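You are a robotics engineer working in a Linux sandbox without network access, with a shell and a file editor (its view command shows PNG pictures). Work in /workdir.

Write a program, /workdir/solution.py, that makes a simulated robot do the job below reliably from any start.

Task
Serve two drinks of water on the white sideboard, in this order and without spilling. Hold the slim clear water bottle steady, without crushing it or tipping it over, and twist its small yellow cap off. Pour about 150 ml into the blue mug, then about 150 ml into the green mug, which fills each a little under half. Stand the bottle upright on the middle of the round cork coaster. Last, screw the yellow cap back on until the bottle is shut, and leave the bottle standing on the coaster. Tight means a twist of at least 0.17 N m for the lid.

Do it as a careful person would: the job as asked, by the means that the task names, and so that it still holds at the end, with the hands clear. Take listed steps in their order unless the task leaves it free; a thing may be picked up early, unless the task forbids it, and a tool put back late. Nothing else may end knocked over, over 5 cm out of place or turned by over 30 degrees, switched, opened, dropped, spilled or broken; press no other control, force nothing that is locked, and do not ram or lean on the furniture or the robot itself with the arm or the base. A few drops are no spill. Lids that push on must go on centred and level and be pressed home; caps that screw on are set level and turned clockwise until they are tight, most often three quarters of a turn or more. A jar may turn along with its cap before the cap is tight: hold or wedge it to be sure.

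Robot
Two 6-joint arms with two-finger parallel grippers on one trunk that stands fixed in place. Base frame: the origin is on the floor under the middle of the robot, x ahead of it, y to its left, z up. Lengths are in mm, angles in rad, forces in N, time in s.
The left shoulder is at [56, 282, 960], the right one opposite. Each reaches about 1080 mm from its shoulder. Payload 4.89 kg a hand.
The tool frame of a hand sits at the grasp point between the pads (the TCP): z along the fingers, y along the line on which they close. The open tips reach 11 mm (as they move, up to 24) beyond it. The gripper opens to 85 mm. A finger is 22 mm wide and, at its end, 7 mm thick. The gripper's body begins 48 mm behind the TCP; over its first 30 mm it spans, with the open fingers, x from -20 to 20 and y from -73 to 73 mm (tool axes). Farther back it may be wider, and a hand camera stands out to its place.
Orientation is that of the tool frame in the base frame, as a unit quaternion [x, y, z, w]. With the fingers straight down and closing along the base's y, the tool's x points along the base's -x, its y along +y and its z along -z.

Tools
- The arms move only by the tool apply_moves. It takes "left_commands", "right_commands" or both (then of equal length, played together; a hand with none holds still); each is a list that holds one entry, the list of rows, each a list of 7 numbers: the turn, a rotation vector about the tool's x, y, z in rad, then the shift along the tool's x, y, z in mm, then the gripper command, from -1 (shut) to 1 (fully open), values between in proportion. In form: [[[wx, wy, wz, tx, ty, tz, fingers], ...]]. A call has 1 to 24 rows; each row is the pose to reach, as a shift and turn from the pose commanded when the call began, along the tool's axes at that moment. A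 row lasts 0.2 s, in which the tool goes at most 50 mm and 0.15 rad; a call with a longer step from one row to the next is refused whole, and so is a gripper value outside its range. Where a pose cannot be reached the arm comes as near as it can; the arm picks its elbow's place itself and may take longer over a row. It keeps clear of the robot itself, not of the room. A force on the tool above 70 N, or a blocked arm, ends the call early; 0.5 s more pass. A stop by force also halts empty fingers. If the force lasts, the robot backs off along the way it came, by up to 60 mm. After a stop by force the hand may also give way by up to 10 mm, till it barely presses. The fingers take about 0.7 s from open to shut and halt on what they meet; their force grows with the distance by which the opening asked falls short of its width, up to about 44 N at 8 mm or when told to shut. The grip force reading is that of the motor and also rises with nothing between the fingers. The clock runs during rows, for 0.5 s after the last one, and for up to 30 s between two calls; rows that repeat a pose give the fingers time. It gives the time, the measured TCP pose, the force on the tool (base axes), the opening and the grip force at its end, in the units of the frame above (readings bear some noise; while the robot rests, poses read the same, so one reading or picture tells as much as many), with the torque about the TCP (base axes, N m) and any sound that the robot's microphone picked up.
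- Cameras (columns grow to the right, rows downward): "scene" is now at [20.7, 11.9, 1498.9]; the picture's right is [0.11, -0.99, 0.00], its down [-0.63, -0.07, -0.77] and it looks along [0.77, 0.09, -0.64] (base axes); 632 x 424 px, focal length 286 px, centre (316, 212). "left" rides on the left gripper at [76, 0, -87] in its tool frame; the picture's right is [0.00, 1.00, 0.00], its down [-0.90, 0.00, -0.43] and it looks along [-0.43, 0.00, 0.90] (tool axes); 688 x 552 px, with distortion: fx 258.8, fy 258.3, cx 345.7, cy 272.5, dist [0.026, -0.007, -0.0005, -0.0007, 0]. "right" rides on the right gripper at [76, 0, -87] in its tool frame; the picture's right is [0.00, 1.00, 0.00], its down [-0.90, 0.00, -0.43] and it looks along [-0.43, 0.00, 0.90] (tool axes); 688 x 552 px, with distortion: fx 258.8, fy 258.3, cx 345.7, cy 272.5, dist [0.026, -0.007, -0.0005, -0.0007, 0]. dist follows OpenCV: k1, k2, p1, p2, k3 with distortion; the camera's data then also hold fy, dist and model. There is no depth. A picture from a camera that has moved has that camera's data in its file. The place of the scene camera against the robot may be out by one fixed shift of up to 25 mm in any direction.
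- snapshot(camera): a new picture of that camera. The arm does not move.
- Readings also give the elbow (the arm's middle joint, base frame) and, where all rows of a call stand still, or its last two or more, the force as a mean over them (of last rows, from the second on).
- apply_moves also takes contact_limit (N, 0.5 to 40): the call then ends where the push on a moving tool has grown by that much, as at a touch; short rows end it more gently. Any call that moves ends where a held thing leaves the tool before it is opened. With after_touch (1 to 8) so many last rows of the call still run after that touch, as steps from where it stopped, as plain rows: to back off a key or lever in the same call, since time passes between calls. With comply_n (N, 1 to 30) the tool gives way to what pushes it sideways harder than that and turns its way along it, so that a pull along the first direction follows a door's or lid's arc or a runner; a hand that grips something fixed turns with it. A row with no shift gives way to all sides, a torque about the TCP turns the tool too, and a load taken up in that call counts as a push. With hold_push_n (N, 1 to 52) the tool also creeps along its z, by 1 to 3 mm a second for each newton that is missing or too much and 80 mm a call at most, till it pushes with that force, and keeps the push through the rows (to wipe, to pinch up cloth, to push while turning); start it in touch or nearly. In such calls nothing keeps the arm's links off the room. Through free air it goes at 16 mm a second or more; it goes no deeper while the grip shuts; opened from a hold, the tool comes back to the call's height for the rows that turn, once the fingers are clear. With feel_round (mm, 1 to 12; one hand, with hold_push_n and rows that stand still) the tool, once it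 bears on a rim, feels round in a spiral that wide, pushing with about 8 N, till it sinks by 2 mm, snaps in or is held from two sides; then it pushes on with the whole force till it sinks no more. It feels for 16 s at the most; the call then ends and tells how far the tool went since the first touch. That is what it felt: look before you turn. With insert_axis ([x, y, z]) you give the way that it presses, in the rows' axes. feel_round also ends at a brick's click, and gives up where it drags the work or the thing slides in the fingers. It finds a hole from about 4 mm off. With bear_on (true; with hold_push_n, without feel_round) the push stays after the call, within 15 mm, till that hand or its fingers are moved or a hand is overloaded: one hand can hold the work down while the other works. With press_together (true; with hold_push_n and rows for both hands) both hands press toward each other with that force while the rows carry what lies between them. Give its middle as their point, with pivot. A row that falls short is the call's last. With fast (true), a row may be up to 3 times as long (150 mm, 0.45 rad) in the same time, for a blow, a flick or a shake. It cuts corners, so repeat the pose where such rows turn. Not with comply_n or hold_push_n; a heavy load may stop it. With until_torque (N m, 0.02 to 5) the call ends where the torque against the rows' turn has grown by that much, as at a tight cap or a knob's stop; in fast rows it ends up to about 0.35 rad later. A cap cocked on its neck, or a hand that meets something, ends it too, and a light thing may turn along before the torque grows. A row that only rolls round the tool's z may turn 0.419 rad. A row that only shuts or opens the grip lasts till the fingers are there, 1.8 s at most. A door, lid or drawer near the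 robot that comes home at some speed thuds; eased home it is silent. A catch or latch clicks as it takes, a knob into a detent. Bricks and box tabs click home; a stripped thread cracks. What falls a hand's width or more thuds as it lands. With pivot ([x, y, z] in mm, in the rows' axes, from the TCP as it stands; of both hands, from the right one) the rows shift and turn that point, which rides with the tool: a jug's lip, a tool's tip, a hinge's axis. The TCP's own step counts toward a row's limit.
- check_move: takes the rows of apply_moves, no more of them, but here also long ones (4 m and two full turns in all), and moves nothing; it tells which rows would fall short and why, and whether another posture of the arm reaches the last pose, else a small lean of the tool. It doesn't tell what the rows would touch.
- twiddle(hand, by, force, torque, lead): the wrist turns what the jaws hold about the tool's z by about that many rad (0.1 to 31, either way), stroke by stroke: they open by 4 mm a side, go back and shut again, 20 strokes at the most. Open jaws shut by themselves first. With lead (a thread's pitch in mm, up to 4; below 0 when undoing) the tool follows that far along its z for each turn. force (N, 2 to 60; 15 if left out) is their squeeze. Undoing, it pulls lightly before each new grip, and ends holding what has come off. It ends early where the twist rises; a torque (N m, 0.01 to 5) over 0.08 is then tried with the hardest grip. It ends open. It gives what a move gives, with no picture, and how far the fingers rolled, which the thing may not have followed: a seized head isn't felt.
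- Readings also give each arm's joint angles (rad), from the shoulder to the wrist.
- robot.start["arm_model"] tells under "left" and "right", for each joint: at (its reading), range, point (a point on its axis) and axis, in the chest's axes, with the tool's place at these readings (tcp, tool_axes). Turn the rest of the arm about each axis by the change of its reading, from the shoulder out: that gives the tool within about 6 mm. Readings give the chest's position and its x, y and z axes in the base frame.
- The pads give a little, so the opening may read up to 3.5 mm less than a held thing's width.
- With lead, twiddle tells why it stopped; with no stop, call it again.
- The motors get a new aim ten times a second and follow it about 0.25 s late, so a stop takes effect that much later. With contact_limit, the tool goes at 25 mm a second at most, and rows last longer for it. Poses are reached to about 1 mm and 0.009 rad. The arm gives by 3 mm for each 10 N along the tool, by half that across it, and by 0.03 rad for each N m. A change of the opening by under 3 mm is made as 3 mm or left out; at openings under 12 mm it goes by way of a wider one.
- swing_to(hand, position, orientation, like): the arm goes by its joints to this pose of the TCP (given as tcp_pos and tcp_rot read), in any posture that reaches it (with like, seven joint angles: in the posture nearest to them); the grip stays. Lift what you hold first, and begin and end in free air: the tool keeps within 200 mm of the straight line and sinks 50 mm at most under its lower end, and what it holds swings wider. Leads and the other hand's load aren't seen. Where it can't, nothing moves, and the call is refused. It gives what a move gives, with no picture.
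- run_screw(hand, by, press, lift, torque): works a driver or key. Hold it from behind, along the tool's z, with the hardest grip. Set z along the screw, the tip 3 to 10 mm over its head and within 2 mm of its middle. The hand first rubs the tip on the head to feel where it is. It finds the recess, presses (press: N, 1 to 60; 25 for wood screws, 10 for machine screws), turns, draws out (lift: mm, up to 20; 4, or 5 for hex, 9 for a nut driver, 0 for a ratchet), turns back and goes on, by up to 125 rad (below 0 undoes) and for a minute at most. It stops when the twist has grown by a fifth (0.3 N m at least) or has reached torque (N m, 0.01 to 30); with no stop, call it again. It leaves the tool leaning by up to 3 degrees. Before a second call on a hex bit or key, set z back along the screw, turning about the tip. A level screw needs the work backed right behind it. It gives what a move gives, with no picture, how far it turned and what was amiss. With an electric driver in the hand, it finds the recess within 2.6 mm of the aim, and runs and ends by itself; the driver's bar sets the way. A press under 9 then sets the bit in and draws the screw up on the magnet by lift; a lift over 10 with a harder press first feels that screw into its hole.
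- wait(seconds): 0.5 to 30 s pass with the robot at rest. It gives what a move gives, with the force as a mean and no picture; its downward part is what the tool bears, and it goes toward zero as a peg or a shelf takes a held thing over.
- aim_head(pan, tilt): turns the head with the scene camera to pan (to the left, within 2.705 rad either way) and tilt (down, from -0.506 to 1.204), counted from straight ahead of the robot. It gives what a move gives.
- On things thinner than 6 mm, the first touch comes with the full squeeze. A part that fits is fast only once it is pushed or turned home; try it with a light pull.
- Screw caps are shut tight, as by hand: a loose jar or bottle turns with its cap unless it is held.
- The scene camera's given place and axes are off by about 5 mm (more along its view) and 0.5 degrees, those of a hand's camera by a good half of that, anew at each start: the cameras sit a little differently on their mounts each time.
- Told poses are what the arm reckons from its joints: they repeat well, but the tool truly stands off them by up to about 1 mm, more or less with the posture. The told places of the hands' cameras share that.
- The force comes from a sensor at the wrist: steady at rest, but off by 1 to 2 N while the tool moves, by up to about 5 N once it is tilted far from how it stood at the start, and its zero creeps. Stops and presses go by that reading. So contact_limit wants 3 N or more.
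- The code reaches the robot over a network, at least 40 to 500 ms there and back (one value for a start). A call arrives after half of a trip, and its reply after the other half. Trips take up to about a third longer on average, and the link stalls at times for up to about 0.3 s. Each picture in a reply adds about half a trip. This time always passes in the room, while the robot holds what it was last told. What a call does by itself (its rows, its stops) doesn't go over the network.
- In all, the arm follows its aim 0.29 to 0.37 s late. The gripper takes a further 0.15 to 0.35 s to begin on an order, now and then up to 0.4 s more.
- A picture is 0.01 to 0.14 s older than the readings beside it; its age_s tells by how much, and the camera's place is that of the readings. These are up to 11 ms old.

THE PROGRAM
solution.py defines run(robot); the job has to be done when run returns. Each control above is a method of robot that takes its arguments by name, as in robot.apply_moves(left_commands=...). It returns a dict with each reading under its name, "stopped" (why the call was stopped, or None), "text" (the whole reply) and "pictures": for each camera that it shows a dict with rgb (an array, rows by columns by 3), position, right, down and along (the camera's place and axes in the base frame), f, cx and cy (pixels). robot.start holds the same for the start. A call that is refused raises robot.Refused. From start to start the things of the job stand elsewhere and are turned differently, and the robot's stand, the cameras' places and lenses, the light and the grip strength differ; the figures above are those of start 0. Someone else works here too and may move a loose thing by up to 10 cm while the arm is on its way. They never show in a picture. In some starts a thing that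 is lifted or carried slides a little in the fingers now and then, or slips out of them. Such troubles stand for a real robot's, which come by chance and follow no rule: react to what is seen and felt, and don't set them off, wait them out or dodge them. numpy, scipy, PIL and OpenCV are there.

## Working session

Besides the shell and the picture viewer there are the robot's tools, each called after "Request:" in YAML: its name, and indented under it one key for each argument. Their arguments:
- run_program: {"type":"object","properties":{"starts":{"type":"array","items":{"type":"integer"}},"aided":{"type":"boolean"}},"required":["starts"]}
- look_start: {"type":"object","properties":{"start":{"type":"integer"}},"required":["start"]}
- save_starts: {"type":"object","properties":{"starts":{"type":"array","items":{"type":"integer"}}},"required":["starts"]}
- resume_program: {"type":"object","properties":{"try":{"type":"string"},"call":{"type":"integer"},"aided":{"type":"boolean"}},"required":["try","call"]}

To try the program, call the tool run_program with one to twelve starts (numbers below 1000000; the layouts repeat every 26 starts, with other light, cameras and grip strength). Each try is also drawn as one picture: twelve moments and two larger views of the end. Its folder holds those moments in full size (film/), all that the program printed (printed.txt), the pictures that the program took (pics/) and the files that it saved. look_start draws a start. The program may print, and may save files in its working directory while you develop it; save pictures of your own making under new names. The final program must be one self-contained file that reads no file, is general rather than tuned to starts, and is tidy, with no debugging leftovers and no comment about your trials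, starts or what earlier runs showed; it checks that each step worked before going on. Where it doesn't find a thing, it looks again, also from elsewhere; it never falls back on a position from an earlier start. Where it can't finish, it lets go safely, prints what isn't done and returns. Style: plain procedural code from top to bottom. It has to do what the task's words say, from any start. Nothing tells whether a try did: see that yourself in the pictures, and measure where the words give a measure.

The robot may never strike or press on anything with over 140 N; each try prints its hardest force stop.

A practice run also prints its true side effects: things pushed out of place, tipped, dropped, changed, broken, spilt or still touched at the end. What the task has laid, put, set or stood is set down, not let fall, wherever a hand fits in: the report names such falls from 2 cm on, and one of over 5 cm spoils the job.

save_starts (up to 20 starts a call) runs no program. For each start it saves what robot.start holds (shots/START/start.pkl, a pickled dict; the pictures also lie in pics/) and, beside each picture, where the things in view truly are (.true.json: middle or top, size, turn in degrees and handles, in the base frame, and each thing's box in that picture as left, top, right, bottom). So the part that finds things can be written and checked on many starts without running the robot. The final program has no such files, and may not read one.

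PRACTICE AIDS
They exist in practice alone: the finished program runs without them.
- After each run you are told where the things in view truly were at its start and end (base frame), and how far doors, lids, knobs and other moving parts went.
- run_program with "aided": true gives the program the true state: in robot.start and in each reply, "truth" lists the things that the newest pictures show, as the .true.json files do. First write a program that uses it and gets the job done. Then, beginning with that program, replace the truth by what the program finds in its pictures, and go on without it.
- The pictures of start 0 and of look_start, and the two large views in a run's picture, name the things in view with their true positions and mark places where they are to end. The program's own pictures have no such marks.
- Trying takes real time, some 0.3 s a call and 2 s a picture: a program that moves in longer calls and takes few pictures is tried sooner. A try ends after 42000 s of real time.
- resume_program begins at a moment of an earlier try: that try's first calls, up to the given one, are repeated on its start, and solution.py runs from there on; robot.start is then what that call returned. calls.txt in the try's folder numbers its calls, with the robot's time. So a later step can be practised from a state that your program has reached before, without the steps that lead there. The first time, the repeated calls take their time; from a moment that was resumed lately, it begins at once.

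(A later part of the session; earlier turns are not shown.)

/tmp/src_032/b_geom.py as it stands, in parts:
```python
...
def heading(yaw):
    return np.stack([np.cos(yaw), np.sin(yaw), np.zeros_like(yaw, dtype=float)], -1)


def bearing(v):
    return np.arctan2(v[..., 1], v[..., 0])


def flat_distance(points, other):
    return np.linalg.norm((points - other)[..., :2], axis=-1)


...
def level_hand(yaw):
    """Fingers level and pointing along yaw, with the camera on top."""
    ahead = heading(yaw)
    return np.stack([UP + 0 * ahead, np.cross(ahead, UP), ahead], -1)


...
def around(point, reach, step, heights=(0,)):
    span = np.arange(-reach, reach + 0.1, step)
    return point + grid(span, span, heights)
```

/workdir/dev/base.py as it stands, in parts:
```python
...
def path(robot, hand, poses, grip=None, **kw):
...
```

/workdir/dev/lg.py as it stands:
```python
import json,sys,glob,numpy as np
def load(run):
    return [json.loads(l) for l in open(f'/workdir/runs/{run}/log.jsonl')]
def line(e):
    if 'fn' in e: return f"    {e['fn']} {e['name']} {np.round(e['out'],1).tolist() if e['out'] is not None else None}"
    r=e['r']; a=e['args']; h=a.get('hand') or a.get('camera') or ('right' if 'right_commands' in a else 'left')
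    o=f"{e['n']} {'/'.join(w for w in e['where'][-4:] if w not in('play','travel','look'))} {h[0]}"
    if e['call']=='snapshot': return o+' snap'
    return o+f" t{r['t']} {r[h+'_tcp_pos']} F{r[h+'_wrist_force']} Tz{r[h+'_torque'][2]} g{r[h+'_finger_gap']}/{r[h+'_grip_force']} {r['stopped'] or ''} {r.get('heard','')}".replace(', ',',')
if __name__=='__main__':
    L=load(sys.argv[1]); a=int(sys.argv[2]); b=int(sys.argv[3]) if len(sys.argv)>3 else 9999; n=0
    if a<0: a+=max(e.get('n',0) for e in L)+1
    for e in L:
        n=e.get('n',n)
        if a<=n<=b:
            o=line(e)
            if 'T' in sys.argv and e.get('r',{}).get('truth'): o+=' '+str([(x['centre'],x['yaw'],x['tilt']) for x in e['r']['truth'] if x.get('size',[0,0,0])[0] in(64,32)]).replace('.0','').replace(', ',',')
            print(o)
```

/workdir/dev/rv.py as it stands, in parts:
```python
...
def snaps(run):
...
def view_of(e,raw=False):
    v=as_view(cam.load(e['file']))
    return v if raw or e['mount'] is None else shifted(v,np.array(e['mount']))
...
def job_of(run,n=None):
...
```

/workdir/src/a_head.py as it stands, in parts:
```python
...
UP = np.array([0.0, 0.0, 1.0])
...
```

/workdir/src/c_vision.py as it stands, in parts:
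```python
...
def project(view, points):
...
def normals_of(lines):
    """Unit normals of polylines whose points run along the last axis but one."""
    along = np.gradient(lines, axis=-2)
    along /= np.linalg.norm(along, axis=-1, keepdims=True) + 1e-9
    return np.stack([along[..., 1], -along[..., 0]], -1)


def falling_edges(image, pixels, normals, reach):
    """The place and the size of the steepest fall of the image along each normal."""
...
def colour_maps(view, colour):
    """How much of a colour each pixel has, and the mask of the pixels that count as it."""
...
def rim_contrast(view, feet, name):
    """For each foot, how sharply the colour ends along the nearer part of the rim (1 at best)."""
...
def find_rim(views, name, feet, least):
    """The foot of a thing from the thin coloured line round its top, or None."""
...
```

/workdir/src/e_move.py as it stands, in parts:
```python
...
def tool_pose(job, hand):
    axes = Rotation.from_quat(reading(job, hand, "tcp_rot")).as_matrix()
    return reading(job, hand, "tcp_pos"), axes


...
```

```bash
cd /workdir; dev/l 034_start254 20 40 | grep -v "mug'\|coaster"; echo; dev/l 034_start254 90 106 | cut -c1-150; echo; dev/l 034_start277 22 36 | grep -v "mug'\|coaster"; dev/l 034_start277 54 64 | grep -v "mug'\|coaster"
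```

```text
20 take_bottle/reach_round_bottle/centre_on_bottle l snap
    find ['shut bottle'] [838.6, 118.2, 825.2]
21 reach_round_bottle/centre_on_bottle l t37.0 [839.2,118.3,937.6] F[-4.8,-1.1,4.8] Tz0.37 g85.3/0.1  
22 take_bottle/grip_bottle/set_fingers l t38.6 [839.1,118.2,937.4] F[-4.7,-1.0,4.4] Tz0.35 g66.4/0.2  
23 open_bottle/hold_for_opening/take_bottle/grip_bottle l t39.9 [839.1,118.2,937.4] F[-4.7,-1.2,4.4] Tz0.38 g66.4/0.1  
24 take_bottle/grip_bottle/set_fingers l t42.2 [838.9,118.2,937.6] F[-5.0,-0.9,4.2] Tz0.37 g59.1/8.1  
25 open_bottle/hold_for_opening/take_bottle/grip_bottle l t43.5 [838.9,118.2,937.6] F[-5.1,-0.5,4.5] Tz0.34 g59.1/8.8  
26 take_bottle/grip_bottle/measure_hold l snap
    find ['shut bottle'] [0.2, -0.1, -112.5]
27 hold_for_opening/water_in_bottle/measure_hold l snap
    find ['shut bottle'] [0.2, -0.1, -112.5]
    water_in_bottle [] 415.9
    free_spot [] [737.8, -119.8, 825.2]
28 rest/hop r t47.6 [580.1,-449.4,1245.8] F[-0.6,0.5,1.2] Tz-0.04 g85.3/0.1  
29 carry_over/carry l t50.9 [838.8,118.2,966.3] F[-4.8,-1.1,4.4] Tz0.39 g58.9/8.0  
30 carry/has_sunk/measure_hold l snap
    find ['shut bottle'] [1.9, -0.4, -139.5]
31 carry/set_bottle_down/measure_hold l snap
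    find ['shut bottle'] [1.9, -0.3, -139.6]
32 set_bottle_down/settle l t52.8 [842.2,116.2,970.7] F[-5.0,-1.0,0.4] Tz0.36 g58.9/8.3  
33 carry/set_bottle_down/lower_to_touch l t55.8 [842.7,116.4,964.9] F[-4.6,-0.8,2.1] Tz0.35 g58.9/8.0 STOP 12  force 
34 rest/hop r t57.8 [580.4,-269.7,1245.3] F[-0.7,-0.6,0.8] Tz0.01 g85.3/0.2  
35 free_bottle_hand/release_bottle/set_fingers l t61.0 [842.2,115.5,964.0] F[-4.7,-0.9,4.7] Tz0.33 g85.3/0.2  
36 free_bottle_hand/release_bottle l t62.9 [777.2,141.4,963.7] F[-4.1,-1.0,4.5] Tz0.31 g85.3/0.1  
37 rest/hop l t66.2 [638.7,329.9,1245.1] F[-4.5,-1.3,4.7] Tz0.25 g85.3/0.1  
38 work_through/free_bottle_hand/release_bottle/rest l t69.8 [580.4,270.0,1245.3] F[-1.4,-0.8,1.1] Tz0.07 g85.3/0.1  
39 take_bottle/reach_round_bottle/look_again l snap
40 take_bottle/reach_round_bottle/look_again r snap
    find ['shut bottle'] [844.2, 114.5, 825.3]

90 work_through/open_bottle/lift_cap_off r t186.6 [736.4,-120.2,1089.5] F[0.0,-0.3,-0.7] Tz-0.01 g31.6/22.4  
91 put_cap_down/hop r t190.1 [718.2,-344.8,866.4] F[-0.2,-0.7,0.2] Tz0.01 g31.6/22.4  
92 open_bottle/put_cap_down/lower_to_touch r t193.7 [718.6,-344.6,853.2] F[-0.1,-0.9,0.3] Tz0.02 g31.6/22.3 STOP 15  force 
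93 put_cap_down/let_go_of_cap/set_fingers r t195.6 [718.6,-344.6,853.2] F[-0.2,-0.8,0.1] Tz0.02 g50.5/0.0  
94 let_go_of_cap/raise_hand r t197.1 [718.2,-344.3,878.4] F[-0.1,0.2,-1.0] Tz0.0 g50.5/0.1  
95 rest/hop r t202.4 [578.5,-451.5,1244.0] F[-0.8,-0.1,0.6] Tz-0.02 g85.3/0.1  
96 pour/aim_at_mug/look_again l snap
97 pour/aim_at_mug/look_again r snap
    find ['coaster'] None
    find ['coaster'] None
    find ['blue mug'] None
    find ['blue mug'] None
    find ['green mug'] [748.5, -221.3, 825.4]
98 search_from_above/hop r t205.7 [868.0,-447.2,1195.4] F[-0.9,0.0,0.4] Tz0.0 g85.3/0.0  
99 aim_at_mug/look_again/search_from_above r snap
100 search_from_above/hop r t207.1 [882.0,-447.8,1194.6] F[-0.2,-1.0,-0.1] Tz0.03 g85.3/0.1  
101 rest/hop r t209.9 [579.9,-448.7,1245.5] F[-0.6,-0.6,-0.1] Tz0.02 g85.3/0.0  
102 free_bottle_hand/release_bottle/set_fingers l t211.6 [736.6,-120.0,936.9] F[-4.8,-0.7,4.4] Tz0.57 g85.3/0.1  
103 free_bottle_hand/release_bottle l t213.5 [686.9,-70.7,936.1] F[-4.3,-0.5,4.9] Tz0.47 g85.3/0.1  
104 rest/hop l t217.6 [639.4,329.5,1246.9] F[-4.3,-1.3,4.8] Tz0.3 g85.3/0.1  
105 work_through/free_bottle_hand/release_bottle/rest l t221.3 [580.3,270.3,1245.2] F[-1.6,-1.0,1.4] Tz0.1 g85.3/0.0  
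106 pour/aim_at_mug/look_again l snap

22 take_bottle/grip_bottle/set_fingers l t40.0 [685.6,440.3,922.9] F[0.1,-0.9,-0.8] Tz0.18 g66.4/0.1  
23 open_bottle/hold_for_opening/take_bottle/grip_bottle l t41.3 [685.6,440.3,922.9] F[-0.2,-1.0,-0.8] Tz0.19 g66.4/0.1  
24 take_bottle/grip_bottle/set_fingers l t43.8 [685.9,440.6,923.1] F[-1.0,-1.0,-0.3] Tz0.19 g59.2/6.9  
25 open_bottle/hold_for_opening/take_bottle/grip_bottle l t45.1 [685.9,440.6,923.1] F[-0.9,-0.9,-0.3] Tz0.17 g59.2/7.4  
26 take_bottle/grip_bottle/set_fingers l t46.9 [685.7,440.6,923.1] F[-0.6,-0.7,-1.2] Tz0.19 g57.6/12.6  
27 open_bottle/hold_for_opening/take_bottle/grip_bottle l t48.2 [685.7,440.6,923.1] F[-0.7,-0.7,-0.7] Tz0.17 g57.6/13.3  
28 take_bottle/grip_bottle/measure_hold l snap
    find ['shut bottle'] [1.4, -0.3, -112.5]
29 hold_for_opening/water_in_bottle/measure_hold l snap
    find ['shut bottle'] [1.4, -0.3, -112.5]
    water_in_bottle [] 410.6
    free_spot [] [687.6, 59.5, 810.6]
30 carry_over/carry l t51.1 [685.6,441.1,950.7] F[-1.3,-0.8,-1.4] Tz0.18 g57.6/13.9  
31 carry/has_sunk/measure_hold l snap
    find ['shut bottle'] [1.2, -1.0, -140.3]
32 carry/set_bottle_down/measure_hold l snap
    find ['shut bottle'] [1.2, -1.1, -140.3]
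33 set_bottle_down/settle l t53.2 [688.6,437.9,956.1] F[-1.2,-1.0,-5.0] Tz0.18 g57.3/11.7  
34 set_bottle_down/settle l t54.6 [688.6,438.1,957.4] F[-1.2,-0.4,-5.0] Tz0.11 g57.3/11.3  
35 carry/set_bottle_down/lower_to_touch l t57.8 [688.5,438.3,950.9] F[-0.7,-0.7,-3.8] Tz0.16 g57.3/12.5 STOP 13  force 
36 free_bottle_hand/release_bottle/set_fingers l t59.8 [688.5,438.3,950.9] F[-0.6,-1.1,-0.7] Tz0.22 g85.1/0.1  
54 open_bottle/hold_for_opening/take_bottle/grip_bottle l t93.3 [690.2,439.1,922.8] F[-1.4,-0.4,-0.9] Tz0.22 g59.2/5.1  
55 take_bottle/grip_bottle/set_fingers l t95.1 [690.3,438.3,922.9] F[-1.5,0.8,-0.9] Tz0.14 g57.3/11.7  
56 open_bottle/hold_for_opening/take_bottle/grip_bottle l t96.4 [690.3,438.3,922.9] F[-1.4,0.6,-0.8] Tz0.15 g57.3/11.6  
57 take_bottle/grip_bottle/measure_hold l snap
    find ['shut bottle'] [0.5, -0.2, -112.2]
58 hold_for_opening/water_in_bottle/measure_hold l snap
    find ['shut bottle'] [0.6, -0.2, -112.2]
    water_in_bottle [] 409.9
    free_spot [] [687.6, 59.5, 810.5]
59 carry_over/carry l t99.3 [689.7,438.2,949.2] F[-0.6,-1.1,-5.4] Tz0.21 g56.8/11.8  
60 carry/has_sunk/measure_hold l snap
    find ['shut bottle'] [-0.5, -0.5, -133.2]
61 carry/set_bottle_down/measure_hold l snap
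    find ['shut bottle'] [-0.5, -0.4, -133.3]
62 set_bottle_down/settle l t101.4 [688.7,438.3,949.7] F[-0.7,-0.6,-5.5] Tz0.14 g56.8/11.3  
63 carry/set_bottle_down/lower_to_touch l t105.2 [689.7,438.5,943.6] F[-0.3,-1.6,-4.2] Tz0.31 g56.8/11.5 STOP 15  force 
64 free_bottle_hand/release_bottle/set_fingers l t107.2 [688.7,438.5,943.6] F[-0.4,-1.6,-1.0] Tz0.29 g85.1/0.0  
```

```bash
cd /workdir; cat > /tmp/d.py <<'E'
exec(open('/workdir/dev/rv.py').read())
T=[];D=[]
for run in sorted(os.listdir('runs')):
    if run<'025' or not os.path.exists(f'runs/{run}/log.jsonl'): continue
    try: S=[e for e in snaps(run) if 'sight_neck' in e['where'] and e['job']['bottle']=='open bottle']
    except Exception as x: continue
    for a,b in list(zip(S[::2],S[1::2]))[:2]:
        job=job_of(run,b['n']); V=[view_of(a),view_of(b)]; foot=job['places']['open bottle']
        feet=around(foot,14,.5); C=np.array([rim_contrast(v,feet,'open bottle') for v in V]); c=C.sum(0); k=c.argmax()
        far=flat_distance(feet,feet[k])>4
        f2=around(feet[k],4,.5,np.arange(-4,5)); c2=sum(rim_contrast(v,f2,'open bottle') for v in V)
        print(run[:3],run[-3:],b['n'],job['holder'],'%.2f %.2f = %.2f, 2nd %.2f, refined %.2f'%(*C[:,k],c[k],c[far].max(),c2.max()),feet[k]-foot,f2[c2.argmax()]-foot)
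        D.append((run,b['n'],V,foot,f2[c2.argmax()]))
        if c[k]<.8:
            for e,v in zip((a,b),V):
                x,y=project(v,feet[k]+UP*198).astype(int); T.append(np.array(Image.open(e['file']).convert('RGB').crop((x-50,y-50,x+50,y+50)).resize((400,400),Image.BICUBIC)))
pickle.dump(D,open('/tmp/neck.pkl','wb'))
T=T[:8];T+=[0*T[0]]*(-len(T)%4)
Image.fromarray(np.vstack([np.hstack(T[i:i+4]) for i in range(0,len(T),4)])).save('/tmp/m.png')
E
python3 /tmp/d.py | head -70
```

```text
025 188 220 left 0.86 0.60 = 1.46, 2nd 0.58, refined 1.46 [-1.  0.  0.] [-1.  0.  0.]
025 195 249 None 0.37 0.33 = 0.70, 2nd 0.23, refined 0.82 [-0.5  1.5  0. ] [-1.   1.5 -3. ]
025 195 275 None 0.41 0.43 = 0.84, 2nd 0.22, refined 0.86 [-0.5  1.5  0. ] [-1.   1.5 -2. ]
025 207 198 None 0.19 0.34 = 0.53, 2nd 0.36, refined 0.73 [-0.5  0.5  0. ] [-1.   0.5 -4. ]
025 207 225 None 0.40 0.22 = 0.62, 2nd 0.27, refined 0.77 [-8.5 -3.   0. ] [-9.5 -3.  -4. ]
027 194 231 None 0.42 0.36 = 0.78, 2nd 0.16, refined 0.86 [-1.   0.5  0. ] [-1.   0.5 -2. ]
027 194 281 None 0.40 0.47 = 0.87, 2nd 0.11, refined 0.90 [-0.5  0.   0. ] [-0.5  0.  -1. ]
027 199 169 None 0.61 0.64 = 1.25, 2nd 0.26, refined 1.25 [-1.5 -1.   0. ] [-1.5 -1.   0. ]
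027 199 238 None 0.61 0.65 = 1.26, 2nd 0.26, refined 1.26 [-2. -2.  0.] [-2. -2.  0.]
027 202 173 None 0.48 0.49 = 0.97, 2nd 0.26, refined 1.08 [-1.   0.5  0. ] [-1.   0.5  3. ]
027 207 189 None 0.47 0.43 = 0.90, 2nd 0.20, refined 0.90 [-1.   0.5  0. ] [-1.   0.5  0. ]
027 207 248 None 0.45 0.47 = 0.91, 2nd 0.21, refined 0.91 [-1.   0.5  0. ] [-1.   0.5  0. ]
030 199 235 None 0.61 0.66 = 1.27, 2nd 0.25, refined 1.27 [-1.5 -1.   0. ] [-1.5 -1.   0. ]
031 211 165 left 0.77 0.62 = 1.39, 2nd 0.18, refined 1.40 [-1.  1.  0.] [-1.  1.  1.]
031 213 156 None 0.54 0.52 = 1.06, 2nd 0.32, refined 1.11 [-2.  -0.5  0. ] [-2.  -0.5  1. ]
031 214 129 left 0.92 0.60 = 1.52, 2nd 0.34, refined 1.54 [-0.5 -2.   0. ] [-0.5 -2.   1. ]
031 216 171 left 0.81 0.76 = 1.56, 2nd 0.26, refined 1.56 [ 2.  -1.5  0. ] [ 2.  -1.5  0. ]
031 220 232 None 0.32 0.30 = 0.62, 2nd 0.23, refined 0.76 [0. 0. 0.] [ 0.  0. -3.]
031 221 162 None 0.50 0.46 = 0.96, 2nd 0.21, refined 1.06 [-0.5  0.5  0. ] [0.  0.5 3. ]
031 222 130 left 0.53 0.41 = 0.94, 2nd 0.22, refined 1.05 [0.5 0.  0. ] [0.5 0.  3. ]
031 225 123 left 0.85 0.71 = 1.56, 2nd 0.33, refined 1.56 [-1.  -0.5  0. ] [-1.  -0.5  0. ]
031 230 151 left 0.59 0.51 = 1.10, 2nd 0.26, refined 1.15 [1.5 0.5 0. ] [ 1.5  0.5 -2. ]
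031 231 156 None 0.41 0.43 = 0.84, 2nd 0.24, refined 0.84 [-1.  0.  0.] [-1.  0.  0.]
031 232 226 None 0.43 0.27 = 0.70, 2nd 0.32, refined 0.78 [-1.5 -1.   0. ] [-1.5 -1.  -3. ]
031 233 161 None 0.42 0.42 = 0.85, 2nd 0.21, refined 0.85 [-1.5 -1.   0. ] [-1.5 -1.  -1. ]
032 234 121 left 0.76 0.61 = 1.37, 2nd 0.22, refined 1.38 [-1.5 -1.   0. ] [-1.5 -1.   1. ]
032 235 137 left 0.49 0.65 = 1.14, 2nd 0.27, refined 1.20 [ 0. -4.  0.] [-0.5 -4.5 -2. ]
032 236 130 left 0.59 0.52 = 1.11, 2nd 0.25, refined 1.13 [0.  0.5 0. ] [ 0.   0.5 -1. ]
032 238 162 left 0.60 0.56 = 1.16, 2nd 0.29, refined 1.16 [ 0.  -0.5  0. ] [ 0.  -0.5  1. ]
032 241 172 left 0.79 0.71 = 1.50, 2nd 0.25, refined 1.50 [0. 0. 0.] [0. 0. 0.]
032 244 126 left 0.56 0.26 = 0.82, 2nd 0.23, refined 0.82 [-1.  -0.5  0. ] [-1.  -0.5  1. ]
032 245 127 left 0.63 0.63 = 1.27, 2nd 0.34, refined 1.34 [ 1.5 -1.   0. ] [ 1.5 -1.   2. ]
032 249 128 left 0.64 0.27 = 0.91, 2nd 0.26, refined 1.01 [ 1.  -0.5  0. ] [ 1. -1. -2.]
032 250 137 left 0.71 0.53 = 1.24, 2nd 0.34, refined 1.27 [-0.5  0.   0. ] [-0.5  0.   2. ]
032 252 147 left 0.56 0.41 = 0.97, 2nd 0.22, refined 1.23 [-1.  1.  0.] [-1.  1.  4.]
032 253 152 left 0.81 0.64 = 1.45, 2nd 0.26, refined 1.45 [1. 0. 0.] [1. 0. 1.]
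034 254 214 left 0.77 0.71 = 1.48, 2nd 0.33, refined 1.48 [-0.5  0.   0. ] [-0.5  0.   0. ]
034 255 147 left 0.80 0.70 = 1.49, 2nd 0.50, refined 1.59 [ 0.5 -2.   0. ] [ 0.5 -2.  -2. ]
034 266 137 left 0.89 0.51 = 1.40, 2nd 0.33, refined 1.40 [ 0.  -0.5  0. ] [ 1.5 -0.5 -2. ]
034 267 137 left 0.78 0.63 = 1.41, 2nd 0.28, refined 1.42 [-0.5  1.   0. ] [-0.5  1.   1. ]
034 269 128 left 0.66 0.50 = 1.16, 2nd 0.32, refined 1.29 [ 0.5 -1.   0. ] [ 0.5 -1.   3. ]
034 272 200 None 0.36 0.34 = 0.71, 2nd 0.22, refined 0.77 [-1.5 -0.5  0. ] [-1.5 -0.5 -2. ]
034 273 225 None 0.40 0.43 = 0.83, 2nd 0.24, refined 0.85 [ 0.5 -0.5  0. ] [ 0.5 -0.5 -1. ]
034 273 251 None 0.37 0.32 = 0.69, 2nd 0.26, refined 0.79 [ 0.5 -0.5  0. ] [ 0.  -0.5 -4. ]
034 277 225 left 0.87 0.68 = 1.55, 2nd 0.12, refined 1.55 [-1.5  0.   0. ] [-1.5  0.   0. ]
034 279 135 left 0.77 0.65 = 1.42, 2nd 0.32, refined 1.43 [-1.  -0.5  0. ] [-1.  -0.5  1. ]
034 283 171 None 0.42 0.28 = 0.69, 2nd 0.25, refined 0.77 [-2.5  1.   0. ] [-3.  1. -3.]
034 284 145 None 0.45 -0.07 = 0.38, 2nd 0.25, refined 0.81 [-1.5  2.5  0. ] [ 0.  0. -4.]
034 284 153 None 0.01 0.32 = 0.32, 2nd 0.26, refined 0.83 [0.5 0.  0. ] [ 0.  0. -4.]
034 285 172 None 0.38 0.34 = 0.72, 2nd 0.25, refined 0.85 [-3.  -0.5  0. ] [-3.5 -0.5 -3. ]
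```

```bash
cd /workdir; cat > /tmp/d.py <<'E'
exec(open('/workdir/dev/rv.py').read())
for run,n,V,foot,old in pickle.load(open('/tmp/neck.pkl','rb')):
    t=time.time()
    feet=around(foot,14,.7,np.arange(-8,9,2)); c=sum(rim_contrast(v,feet,'open bottle') for v in V); k=c.argmax(); far=flat_distance(feet,feet[k])>4
    a=find_rim(V,'open bottle',feet,.5); b=find_rim(V,'open bottle',around(a,3,.5,np.arange(-3,4)),.5)
    print(run[:3],run[-3:],n,'%.2f 2nd %.2f'%(c[k],c[far].max()),a-foot,b-foot,b-old,'%.1f'%(time.time()-t))
E
python3 /tmp/d.py | head -70
```

```text
025 188 220 1.44 2nd 0.89 [-1.3  0.4  0.1] [-1.4  0.4  0.1] [-0.4  0.4  0.1] 1.0
025 195 249 0.86 2nd 0.80 [-1.   3.2  3.2] [-1.1  4.2  6. ] [-0.1  2.7  9. ] 0.9
025 195 275 0.86 2nd 0.76 [-1.   2.5  1.1] [-0.7  1.7 -1.2] [0.3 0.2 0.8] 1.0
025 207 198 0.80 2nd 0.67 [-0.5 -2.8  8. ] [-0.4 -3.3 10.6] [ 0.6 -3.8 14.6] 1.0
025 207 225 0.82 2nd 0.71 [-8.3 -0.3  6. ] [-8.1  0.2  8.4] [ 1.4  3.2 12.4] 0.9
027 194 231 0.84 2nd 0.53 [-1.1  0.7 -1.8] [-1.2  0.5 -2.8] [-0.2 -0.  -0.8] 1.0
027 194 281 0.90 2nd 0.48 [-0.8  0.1 -2.3] [-0.8  0.2 -2.1] [-0.3  0.2 -1.1] 1.0
027 199 169 1.24 2nd 0.93 [-1.1 -1.  -1. ] [-1.  -1.  -0.9] [ 0.5  0.  -0.9] 1.0
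027 199 238 1.25 2nd 1.00 [-1.2 -1.8 -0.9] [-1.3 -1.7 -0.9] [ 0.7  0.3 -0.9] 0.9
027 202 173 1.01 2nd 0.48 [-1.1  0.4  1.1] [-1.2  0.3  1.9] [-0.2 -0.2 -1.1] 0.9
027 207 189 0.87 2nd 0.55 [-1.1  0.6 -0.5] [-1.2  0.3 -1. ] [-0.2 -0.2 -1. ] 1.0
027 207 248 0.89 2nd 0.44 [-1.1  1.   0.9] [-1.1  0.6 -0.6] [-0.1  0.1 -0.6] 0.9
030 199 235 1.27 2nd 1.03 [-1.1 -0.8 -0.9] [-1.2 -0.8 -0.8] [ 0.3  0.2 -0.8] 0.9
031 211 165 1.40 2nd 0.56 [-0.9  0.8  0. ] [-0.9  0.8  0.1] [ 0.1 -0.2 -0.9] 0.9
031 213 156 1.09 2nd 0.49 [-2.1 -0.7  1. ] [-2.1 -0.5  0.8] [-0.1  0.  -0.2] 0.9
031 214 129 1.51 2nd 0.92 [-0.3 -2.   0.2] [-0.3 -2.   0.2] [ 0.2 -0.  -0.8] 0.9
031 216 171 1.55 2nd 0.64 [ 1.8 -1.3 -0.5] [ 1.9 -1.4 -0.6] [-0.1  0.1 -0.6] 0.9
031 220 232 0.75 2nd 0.58 [0.1 0.3 0.7] [ 0.1  0.  -2. ] [0.1 0.  1. ] 1.0
031 221 162 1.04 2nd 0.41 [-0.1  0.6  2. ] [-0.3  0.5  2.2] [-0.3  0.  -0.8] 0.9
031 222 130 1.03 2nd 0.34 [0.5 0.1 2.3] [0.5 0.  2.5] [ 0.   0.  -0.5] 1.0
031 225 123 1.54 2nd 0.90 [-1.1 -0.5 -0.3] [-1.  -0.5 -0.2] [-0.   0.  -0.2] 0.9
031 230 151 1.15 2nd 0.61 [ 1.4  0.4 -2.4] [ 1.3  0.5 -2.2] [-0.2 -0.  -0.2] 1.0
031 231 156 0.85 2nd 0.36 [-1.2  0.7  3.2] [-1.1  0.   0.7] [-0.1  0.   0.7] 0.9
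031 232 226 0.76 2nd 0.57 [-1.4 -1.1 -1.4] [-1.5 -1.2 -2.8] [-0.  -0.2  0.2] 0.9
031 233 161 0.84 2nd 0.39 [-1.7 -1.  -1.5] [-1.8 -0.8 -1.5] [-0.2  0.2 -0.5] 1.0
032 234 121 1.37 2nd 0.56 [-1.3 -1.2  0.3] [-1.2 -1.3  0.3] [ 0.3 -0.3 -0.7] 1.0
032 235 137 1.20 2nd 0.71 [-0.3 -4.4 -2.6] [-0.3 -4.4 -2.2] [ 0.2  0.1 -0.2] 1.0
032 236 130 1.10 2nd 0.54 [-0.3  0.3 -1.8] [-0.2  0.4 -1.5] [-0.2 -0.1 -0.5] 0.9
032 238 162 1.16 2nd 0.61 [-0.1 -0.5  0.3] [-0.3 -0.6  0.1] [-0.3 -0.1 -0.9] 1.0
032 241 172 1.50 2nd 0.58 [ 0.  -0.3 -0.4] [-0.1 -0.1 -0.5] [-0.1 -0.1 -0.5] 0.9
032 244 126 0.78 2nd 0.59 [-1.  -0.1  0.3] [-0.9 -0.4 -0.1] [ 0.1  0.1 -1.1] 0.9
032 245 127 1.35 2nd 0.44 [ 1.4 -1.1  2. ] [ 1.4 -1.2  2. ] [-0.1 -0.2 -0. ] 0.9
032 249 128 0.98 2nd 0.63 [ 1.  -0.9 -2.2] [ 1.  -0.9 -2.5] [ 0.   0.1 -0.5] 0.9
032 250 137 1.27 2nd 0.57 [-0.2 -0.1  1.5] [-0.4 -0.   1.2] [ 0.1 -0.  -0.8] 0.9
032 252 147 1.16 2nd 0.34 [-1.   1.1  3.1] [-0.9  1.1  3.7] [ 0.1  0.1 -0.3] 0.9
032 253 152 1.44 2nd 0.65 [0.8 0.2 0.3] [0.9 0.1 0.5] [-0.1  0.1 -0.5] 1.0
034 254 214 1.45 2nd 0.52 [-0.3 -0.4  0. ] [-0.4 -0.3  0.3] [ 0.1 -0.3  0.3] 0.9
034 255 147 1.59 2nd 0.86 [ 0.7 -1.8 -2.4] [ 0.6 -1.8 -2.4] [ 0.1  0.2 -0.4] 0.9
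034 266 137 1.41 2nd 1.04 [ 0.6 -0.4 -1.4] [ 0.5 -0.4 -1.1] [-1.   0.1  0.9] 0.9
034 267 137 1.38 2nd 0.53 [-0.3  0.9  0. ] [-0.3  0.9 -0. ] [ 0.2 -0.1 -1. ] 0.9
034 269 128 1.31 2nd 0.39 [ 0.7 -0.9  2.7] [ 0.6 -0.8  2.7] [ 0.1  0.2 -0.3] 0.9
034 272 200 0.76 2nd 0.66 [-1.4  0.4 -0.3] [-1.7 -0.3 -2.2] [-0.2  0.2 -0.2] 0.9
034 273 225 0.83 2nd 0.67 [ 0.2 -0.1 -1.2] [ 0.2 -0.4 -2.2] [-0.3  0.1 -1.2] 0.9
034 273 251 0.79 2nd 0.66 [0.3 2.  5.6] [0.2 2.5 8.3] [ 0.2  3.  12.3] 0.9
034 277 225 1.55 2nd 1.00 [-1.1  0.1 -0.8] [-1.3  0.  -0.4] [ 0.2  0.  -0.4] 1.0
034 279 135 1.42 2nd 0.66 [-0.9 -0.4  0.3] [-0.8 -0.5  0.5] [ 0.2  0.  -0.5] 1.0
034 283 171 0.83 2nd 0.75 [-2.9  2.4  3.7] [-2.7  3.3  6.3] [0.3 2.3 9.3] 1.0
034 284 145 0.93 2nd 0.86 [-0.4  4.1  8. ] [-0.5  4.4  9.8] [-0.5  4.4 13.8] 1.0
034 284 153 0.87 2nd 0.83 [-0.4  3.8  7.2] [-0.7  4.5  9.7] [-0.7  4.5 13.7] 1.0
034 285 172 0.84 2nd 0.60 [-3.6 -0.6 -3.7] [-3.6 -0.5 -3.5] [-0.1  0.  -0.5] 1.0
```

```bash
cd /workdir; cat > /tmp/d.py <<'E'
exec(open('/workdir/dev/rv.py').read())
T=[];U=[]
for run,n,V,foot,old in pickle.load(open('/tmp/neck.pkl','rb')):
    if (run[-3:],n) in (('284',145),('283',171)):
        for v in V:
            x,y=project(v,old+UP*198).astype(int)
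            im=cv2.resize(np.clip(v['rgb'][y-45:y+45,x-45:x+45]*200,0,255).astype('uint8'),(405,405),interpolation=cv2.INTER_CUBIC)
            am=cv2.resize(np.clip(colour_maps(v,'yellow')[0][y-45:y+45,x-45:x+45]*300,0,255).astype('uint8'),(405,405),interpolation=cv2.INTER_CUBIC); am=np.dstack([am]*3)
            P=project(v,old+UP*198.5+15.3*heading(bearing(v['position']-old)+np.linspace(-2,2,20)))
            for p in (P-[x-45,y-45])*4.5:
                for i in (im,am): cv2.circle(i,tuple(int(k) for k in p),1,(255,0,0),-1)
            T.append(im);U.append(am)
Image.fromarray(np.vstack([np.hstack(T),np.hstack(U)])).save('/tmp/m.png')
E
python3 /tmp/d.py | head -70
```

```text
(no output)
```

View /tmp/m.png

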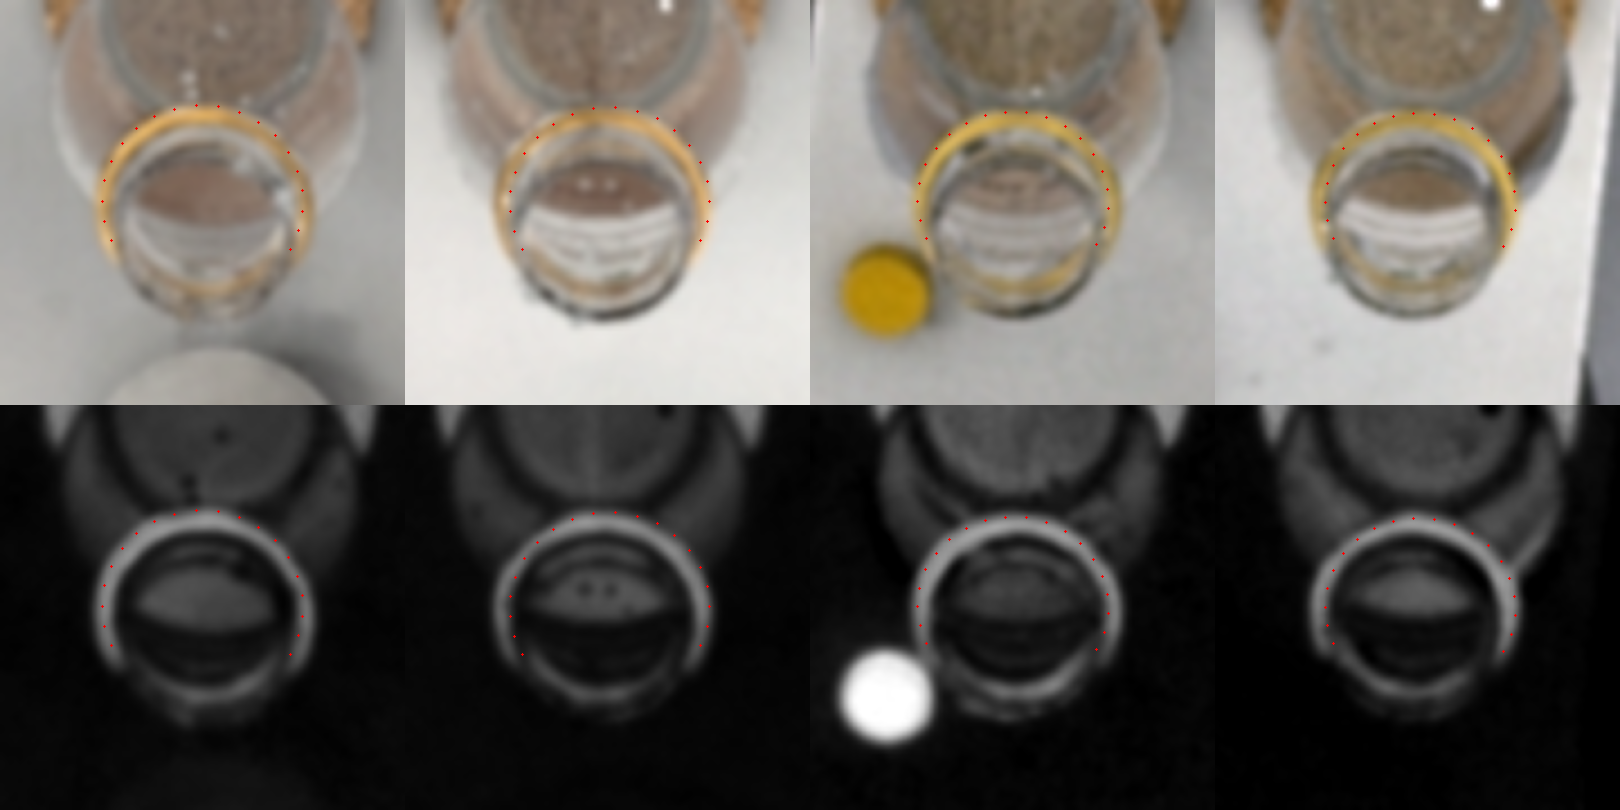

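```bash
cd /workdir; cat dev/seat.py; cat > /tmp/d.py <<'E'
exec(open('/workdir/dev/rv.py').read())
for run,n,V,foot,old in pickle.load(open('/tmp/neck.pkl','rb')):
    job=job_of(run,n); held=job['holder']
    A=tool_pose(job,'left')[1] if held else level_hand(0.)
    def ring(v,p):
        s=heading(bearing(v['position']-foot)+np.linspace(-1.9,1.9,60))
        return project(v,foot+p[:3]+UP*198.5+np.outer(s@A[:,1],A[:,1])*p[3]+np.outer(s@A[:,2],A[:,2])*(p[4] if held else p[3]))
    p=np.r_[(old-foot)[:2],0,16,16]
    for it in range(3):
        F=[]
        for v in V:
            P=ring(v,p); N=-normals_of(P); E,sz=falling_edges(colour_maps(v,'yellow')[0],P,N,3); F.append((v,E,N))
        f=lambda p:np.concatenate([((ring(v,p)-E)*N).sum(1) for v,E,N in F]+[.01*(p[4:]-16)])
        p=least_squares(f,p,loss='soft_l1',f_scale=.3).x
    L=[e for e in load(run) if 'job' in e and e['n']>n and 'lower_cap_on' in e['where'] and e.get('call')=='apply_moves' and e['r']['stopped']]
    L=[e for i,e in enumerate(L) if e['n']-L[0]['n']<=4*i+1]
    print(run[:3],run[-3:],n,held,p,'rms %.2f'%f(p).std(),'gap',job['now']['left_finger_gap'],'new-old',(foot+p[:3]-old)[:2],'pecks',len(L),(np.array(L[-1]['r']['right_tcp_pos'])-L[0]['r']['right_tcp_pos'])[:2] if len(L)>1 else '')
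E
python3 /tmp/d.py | sort -k4,4 -s | head -70
```

```text
exec(open('/workdir/dev/rv.py').read())
for run in sorted(os.listdir('/workdir/runs')):
    if run<sys.argv[1] or not os.path.exists(f'/workdir/runs/{run}/log.jsonl'): continue
    L=load(run)
    try: S={e['n']:e for e in snaps(run)}
    except Exception: continue
    neck=[]; hold=None; last=None
    C={e['n']:e for e in L if 'n' in e}
    for i,e in enumerate(L):
        if 'n' in e and e['call']!='snapshot': last=e
        if e.get('call')=='snapshot' and 'sight_neck' in e['where']: neck=(neck+[e['n']])[-2:]
        if e.get('fn')=='find' and 'cap_in_fingers' in e['where'] and e['out']:
            p,A=tool_pose({'now':last['r']},'right'); hold=(np.array(e['out'])-p)@A
        if 'n' in e and e['where'][-3:]==['set_cap_on','lower_to_touch','play'] and hold is not None and len(neck)==2:
            job=job_of(run,neck[0]); foot=job['places']['open bottle']; V=[view_of(S[n]) for n in neck]
            nk=find_rim(V,'open bottle',around(foot,14,.5),.5)
            nf=find_rim(V,'open bottle',around(nk,4,.5,np.arange(-5,5.1,1)),.5)
            p,A=tool_pose({'now':e['r']},'right'); lean=np.arccos(-A[2,2])
            H=level_hand(bearing(-A[:,0]))[:,[2,1]]
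            nominal=(np.zeros(3)-cap_grip(np.zeros(3),bearing(-A[:,0]),lean)[0])
            z0=C[e['n']-1]['r']['right_tcp_pos'][2]
            zs=[z0-C[k]['r']['right_tcp_pos'][2] for k in range(e['n'],e['n']+3) if k in C and 'set_cap_on' in C[k]['where']]
            print(run,e['n'],'held' if job_of(run,e['n'])['holder'] else 'free','lean %.1f'%lean,'nom',(p+nominal-nk)@H,'seen',(p+A@hold-nk)@H,'freez',(nf-nk)@H,'%.1f'%(nf-nk)[2],'sunk',np.array(zs))
025 195 249 None [-0.4  1.6  1.5 16.5 16. ] rms 0.25 gap 85.3 new-old [0.6 0.1] pecks 0 
025 195 275 None [-0.3  1.7  2.3 16.4 16. ] rms 0.33 gap 85.3 new-old [0.7 0.2] pecks 0 
025 207 198 None [-0.1  0.6  2.2 16.7 16. ] rms 0.58 gap 85.2 new-old [0.9 0.1] pecks 0 
025 207 225 None [-8.7 -3.   2.  16.6 16. ] rms 0.55 gap 85.2 new-old [0.8 0. ] pecks 0 
027 194 231 None [-0.6  0.3  2.1 16.5 16. ] rms 0.14 gap 84.6 new-old [ 0.4 -0.2] pecks 0 
027 194 281 None [-0.6  0.1  2.3 16.4 16. ] rms 0.18 gap 84.6 new-old [-0.1  0.1] pecks 0 
027 199 169 None [-0.4 -0.5  1.  16.6 16. ] rms 0.50 gap 85.0 new-old [1.1 0.5] pecks 0 
027 199 238 None [-0.6 -1.2  1.  16.6 16. ] rms 0.45 gap 85.0 new-old [1.4 0.8] pecks 0 
027 202 173 None [-1.1  0.4  5.  16.3 16. ] rms 0.21 gap 85.2 new-old [-0.1 -0.1] pecks 0 
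027 207 189 None [-0.7  0.4  3.7 16.5 16. ] rms 0.48 gap 85.2 new-old [ 0.3 -0.1] pecks 0 
027 207 248 None [-0.7  0.6  3.8 16.5 16. ] rms 0.34 gap 85.2 new-old [0.3 0.1] pecks 0 
030 199 235 None [-0.5 -0.4  1.  16.6 16. ] rms 0.50 gap 85.0 new-old [1.  0.6] pecks 2 [ 0.8 -0.7]
031 213 156 None [-2.1 -0.5  3.2 16.2 16. ] rms 0.30 gap 85.3 new-old [-0.1 -0. ] pecks 1 
031 220 232 None [ 0.3 -0.   1.6 16.5 16. ] rms 0.42 gap 85.2 new-old [ 0.3 -0. ] pecks 1 
031 221 162 None [-0.2  0.6  5.2 16.2 16. ] rms 0.37 gap 85.1 new-old [-0.2  0.1] pecks 1 
031 231 156 None [-0.8  0.1  3.9 16.2 16. ] rms 0.98 gap 85.3 new-old [0.2 0.1] pecks 1 
031 232 226 None [-1.  -1.1  2.8 16.5 16. ] rms 0.70 gap 85.1 new-old [ 0.5 -0.1] pecks 4 [ 1.  -0.4]
031 233 161 None [-1.5 -0.8  2.6 16.3 16. ] rms 0.43 gap 85.2 new-old [0.  0.2] pecks 1 
034 272 200 None [-1.1 -0.5  2.3 16.4 16. ] rms 0.52 gap 85.2 new-old [0.4 0. ] pecks 2 [ 0.2 -0.6]
034 273 225 None [ 0.7 -0.3  2.9 16.5 16. ] rms 0.26 gap 85.2 new-old [0.2 0.2] pecks 1 
034 273 251 None [ 0.9 -0.4  2.5 16.6 16. ] rms 0.20 gap 85.2 new-old [0.9 0.1] pecks 1 
034 283 171 None [-2.3  0.9  1.5 16.4 16. ] rms 0.65 gap 85.1 new-old [ 0.7 -0.1] pecks 1 
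034 284 145 None [ 0.7  0.2 -0.4 16.6 16. ] rms 0.35 gap 85.2 new-old [0.7 0.2] pecks 1 
034 284 153 None [ 0.5  0.3 -0.1 16.5 16. ] rms 0.31 gap 85.2 new-old [0.5 0.3] pecks 1 
034 285 172 None [-3.1 -0.5  0.9 16.4 16. ] rms 0.44 gap 85.1 new-old [0.4 0. ] pecks 1 
025 188 220 left [-1.5  0.3  1.2 15.  16.7] rms 0.32 gap 55.5 new-old [-0.5  0.3] pecks 0 
031 211 165 left [-1.1  0.8  3.4 15.2 16.7] rms 0.54 gap 56.0 new-old [-0.1 -0.2] pecks 1 
031 214 129 left [-0.1 -2.1  1.4 15.1 16.8] rms 0.39 gap 56.1 new-old [ 0.4 -0.1] pecks 2 [ 0.9 -1.2]
031 216 171 left [ 1.8 -1.3  1.6 15.3 16.3] rms 0.39 gap 56.4 new-old [-0.2  0.2] pecks 1 
031 222 130 left [ 0.2  0.1  5.  16.  16.6] rms 0.61 gap 57.6 new-old [-0.3  0.1] pecks 1 
031 225 123 left [-0.7 -0.5  0.5 15.5 16.5] rms 0.52 gap 57.0 new-old [0.3 0. ] pecks 1 
031 230 151 left [ 1.3  0.6  1.8 15.4 16.9] rms 0.57 gap 58.9 new-old [-0.2  0.1] pecks 1 
032 234 121 left [-1.3 -1.2  2.  15.5 16. ] rms 0.52 gap 59.1 new-old [ 0.2 -0.2] pecks 1 
032 235 137 left [-0.4 -4.   3.7 14.7 17.5] rms 0.83 gap 57.2 new-old [0.1 0.5] pecks 1 
032 236 130 left [-0.2  0.6  2.3 15.1 17. ] rms 0.69 gap 56.4 new-old [-0.2  0.1] pecks 1 
032 238 162 left [-0.3 -0.4  4.5 14.9 17.2] rms 0.68 gap 56.8 new-old [-0.3  0.1] pecks 1 
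032 241 172 left [-0.3 -0.1  2.7 15.2 16.8] rms 0.42 gap 56.8 new-old [-0.3 -0.1] pecks 1 
032 244 126 left [-0.7 -0.3  2.5 15.6 16.8] rms 0.62 gap 59.7 new-old [0.3 0.2] pecks 1 
032 245 127 left [ 1.2 -1.2  4.6 15.  16.6] rms 0.46 gap 56.8 new-old [-0.3 -0.2] pecks 2 [-0.4 -1.2]
032 249 128 left [ 1.1 -0.7  1.7 15.2 17.1] rms 0.66 gap 59.3 new-old [0.1 0.3] pecks 1 
032 250 137 left [-0.4 -0.   3.2 15.4 16.5] rms 0.48 gap 58.0 new-old [ 0.1 -0. ] pecks 1 
032 252 147 left [-1.2  1.2  4.8 15.5 16.6] rms 0.50 gap 56.3 new-old [-0.2  0.2] pecks 1 
032 253 152 left [ 0.8  0.1  4.4 15.2 16.8] rms 0.55 gap 56.4 new-old [-0.2  0.1] pecks 4 [-1.   0.8]
034 254 214 left [-0.5 -0.3  4.  15.  16.8] rms 0.46 gap 56.4 new-old [ 0.  -0.3] pecks 1 
034 255 147 left [ 0.5 -1.9  0.5 15.1 16.7] rms 0.37 gap 56.4 new-old [-0.   0.1] pecks 2 [-0.8  1. ]
034 266 137 left [ 0.5 -0.5  0.6 15.4 17. ] rms 0.38 gap 56.7 new-old [-1. -0.] pecks 1 
034 267 137 left [-0.4  0.8  2.4 15.4 16.4] rms 0.46 gap 56.6 new-old [ 0.1 -0.2] pecks 1 
034 269 128 left [ 0.6 -0.8  5.2 15.4 16.5] rms 0.41 gap 59.3 new-old [0.1 0.2] pecks 1 
034 277 225 left [-0.9 -0.   0.3 15.4 16.4] rms 0.44 gap 56.8 new-old [ 0.6 -0. ] pecks 2 [ 0.3 -1.5]
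034 279 135 left [-0.9 -0.5  3.  15.5 16.3] rms 0.40 gap 59.1 new-old [ 0.1 -0. ] pecks 1 
```

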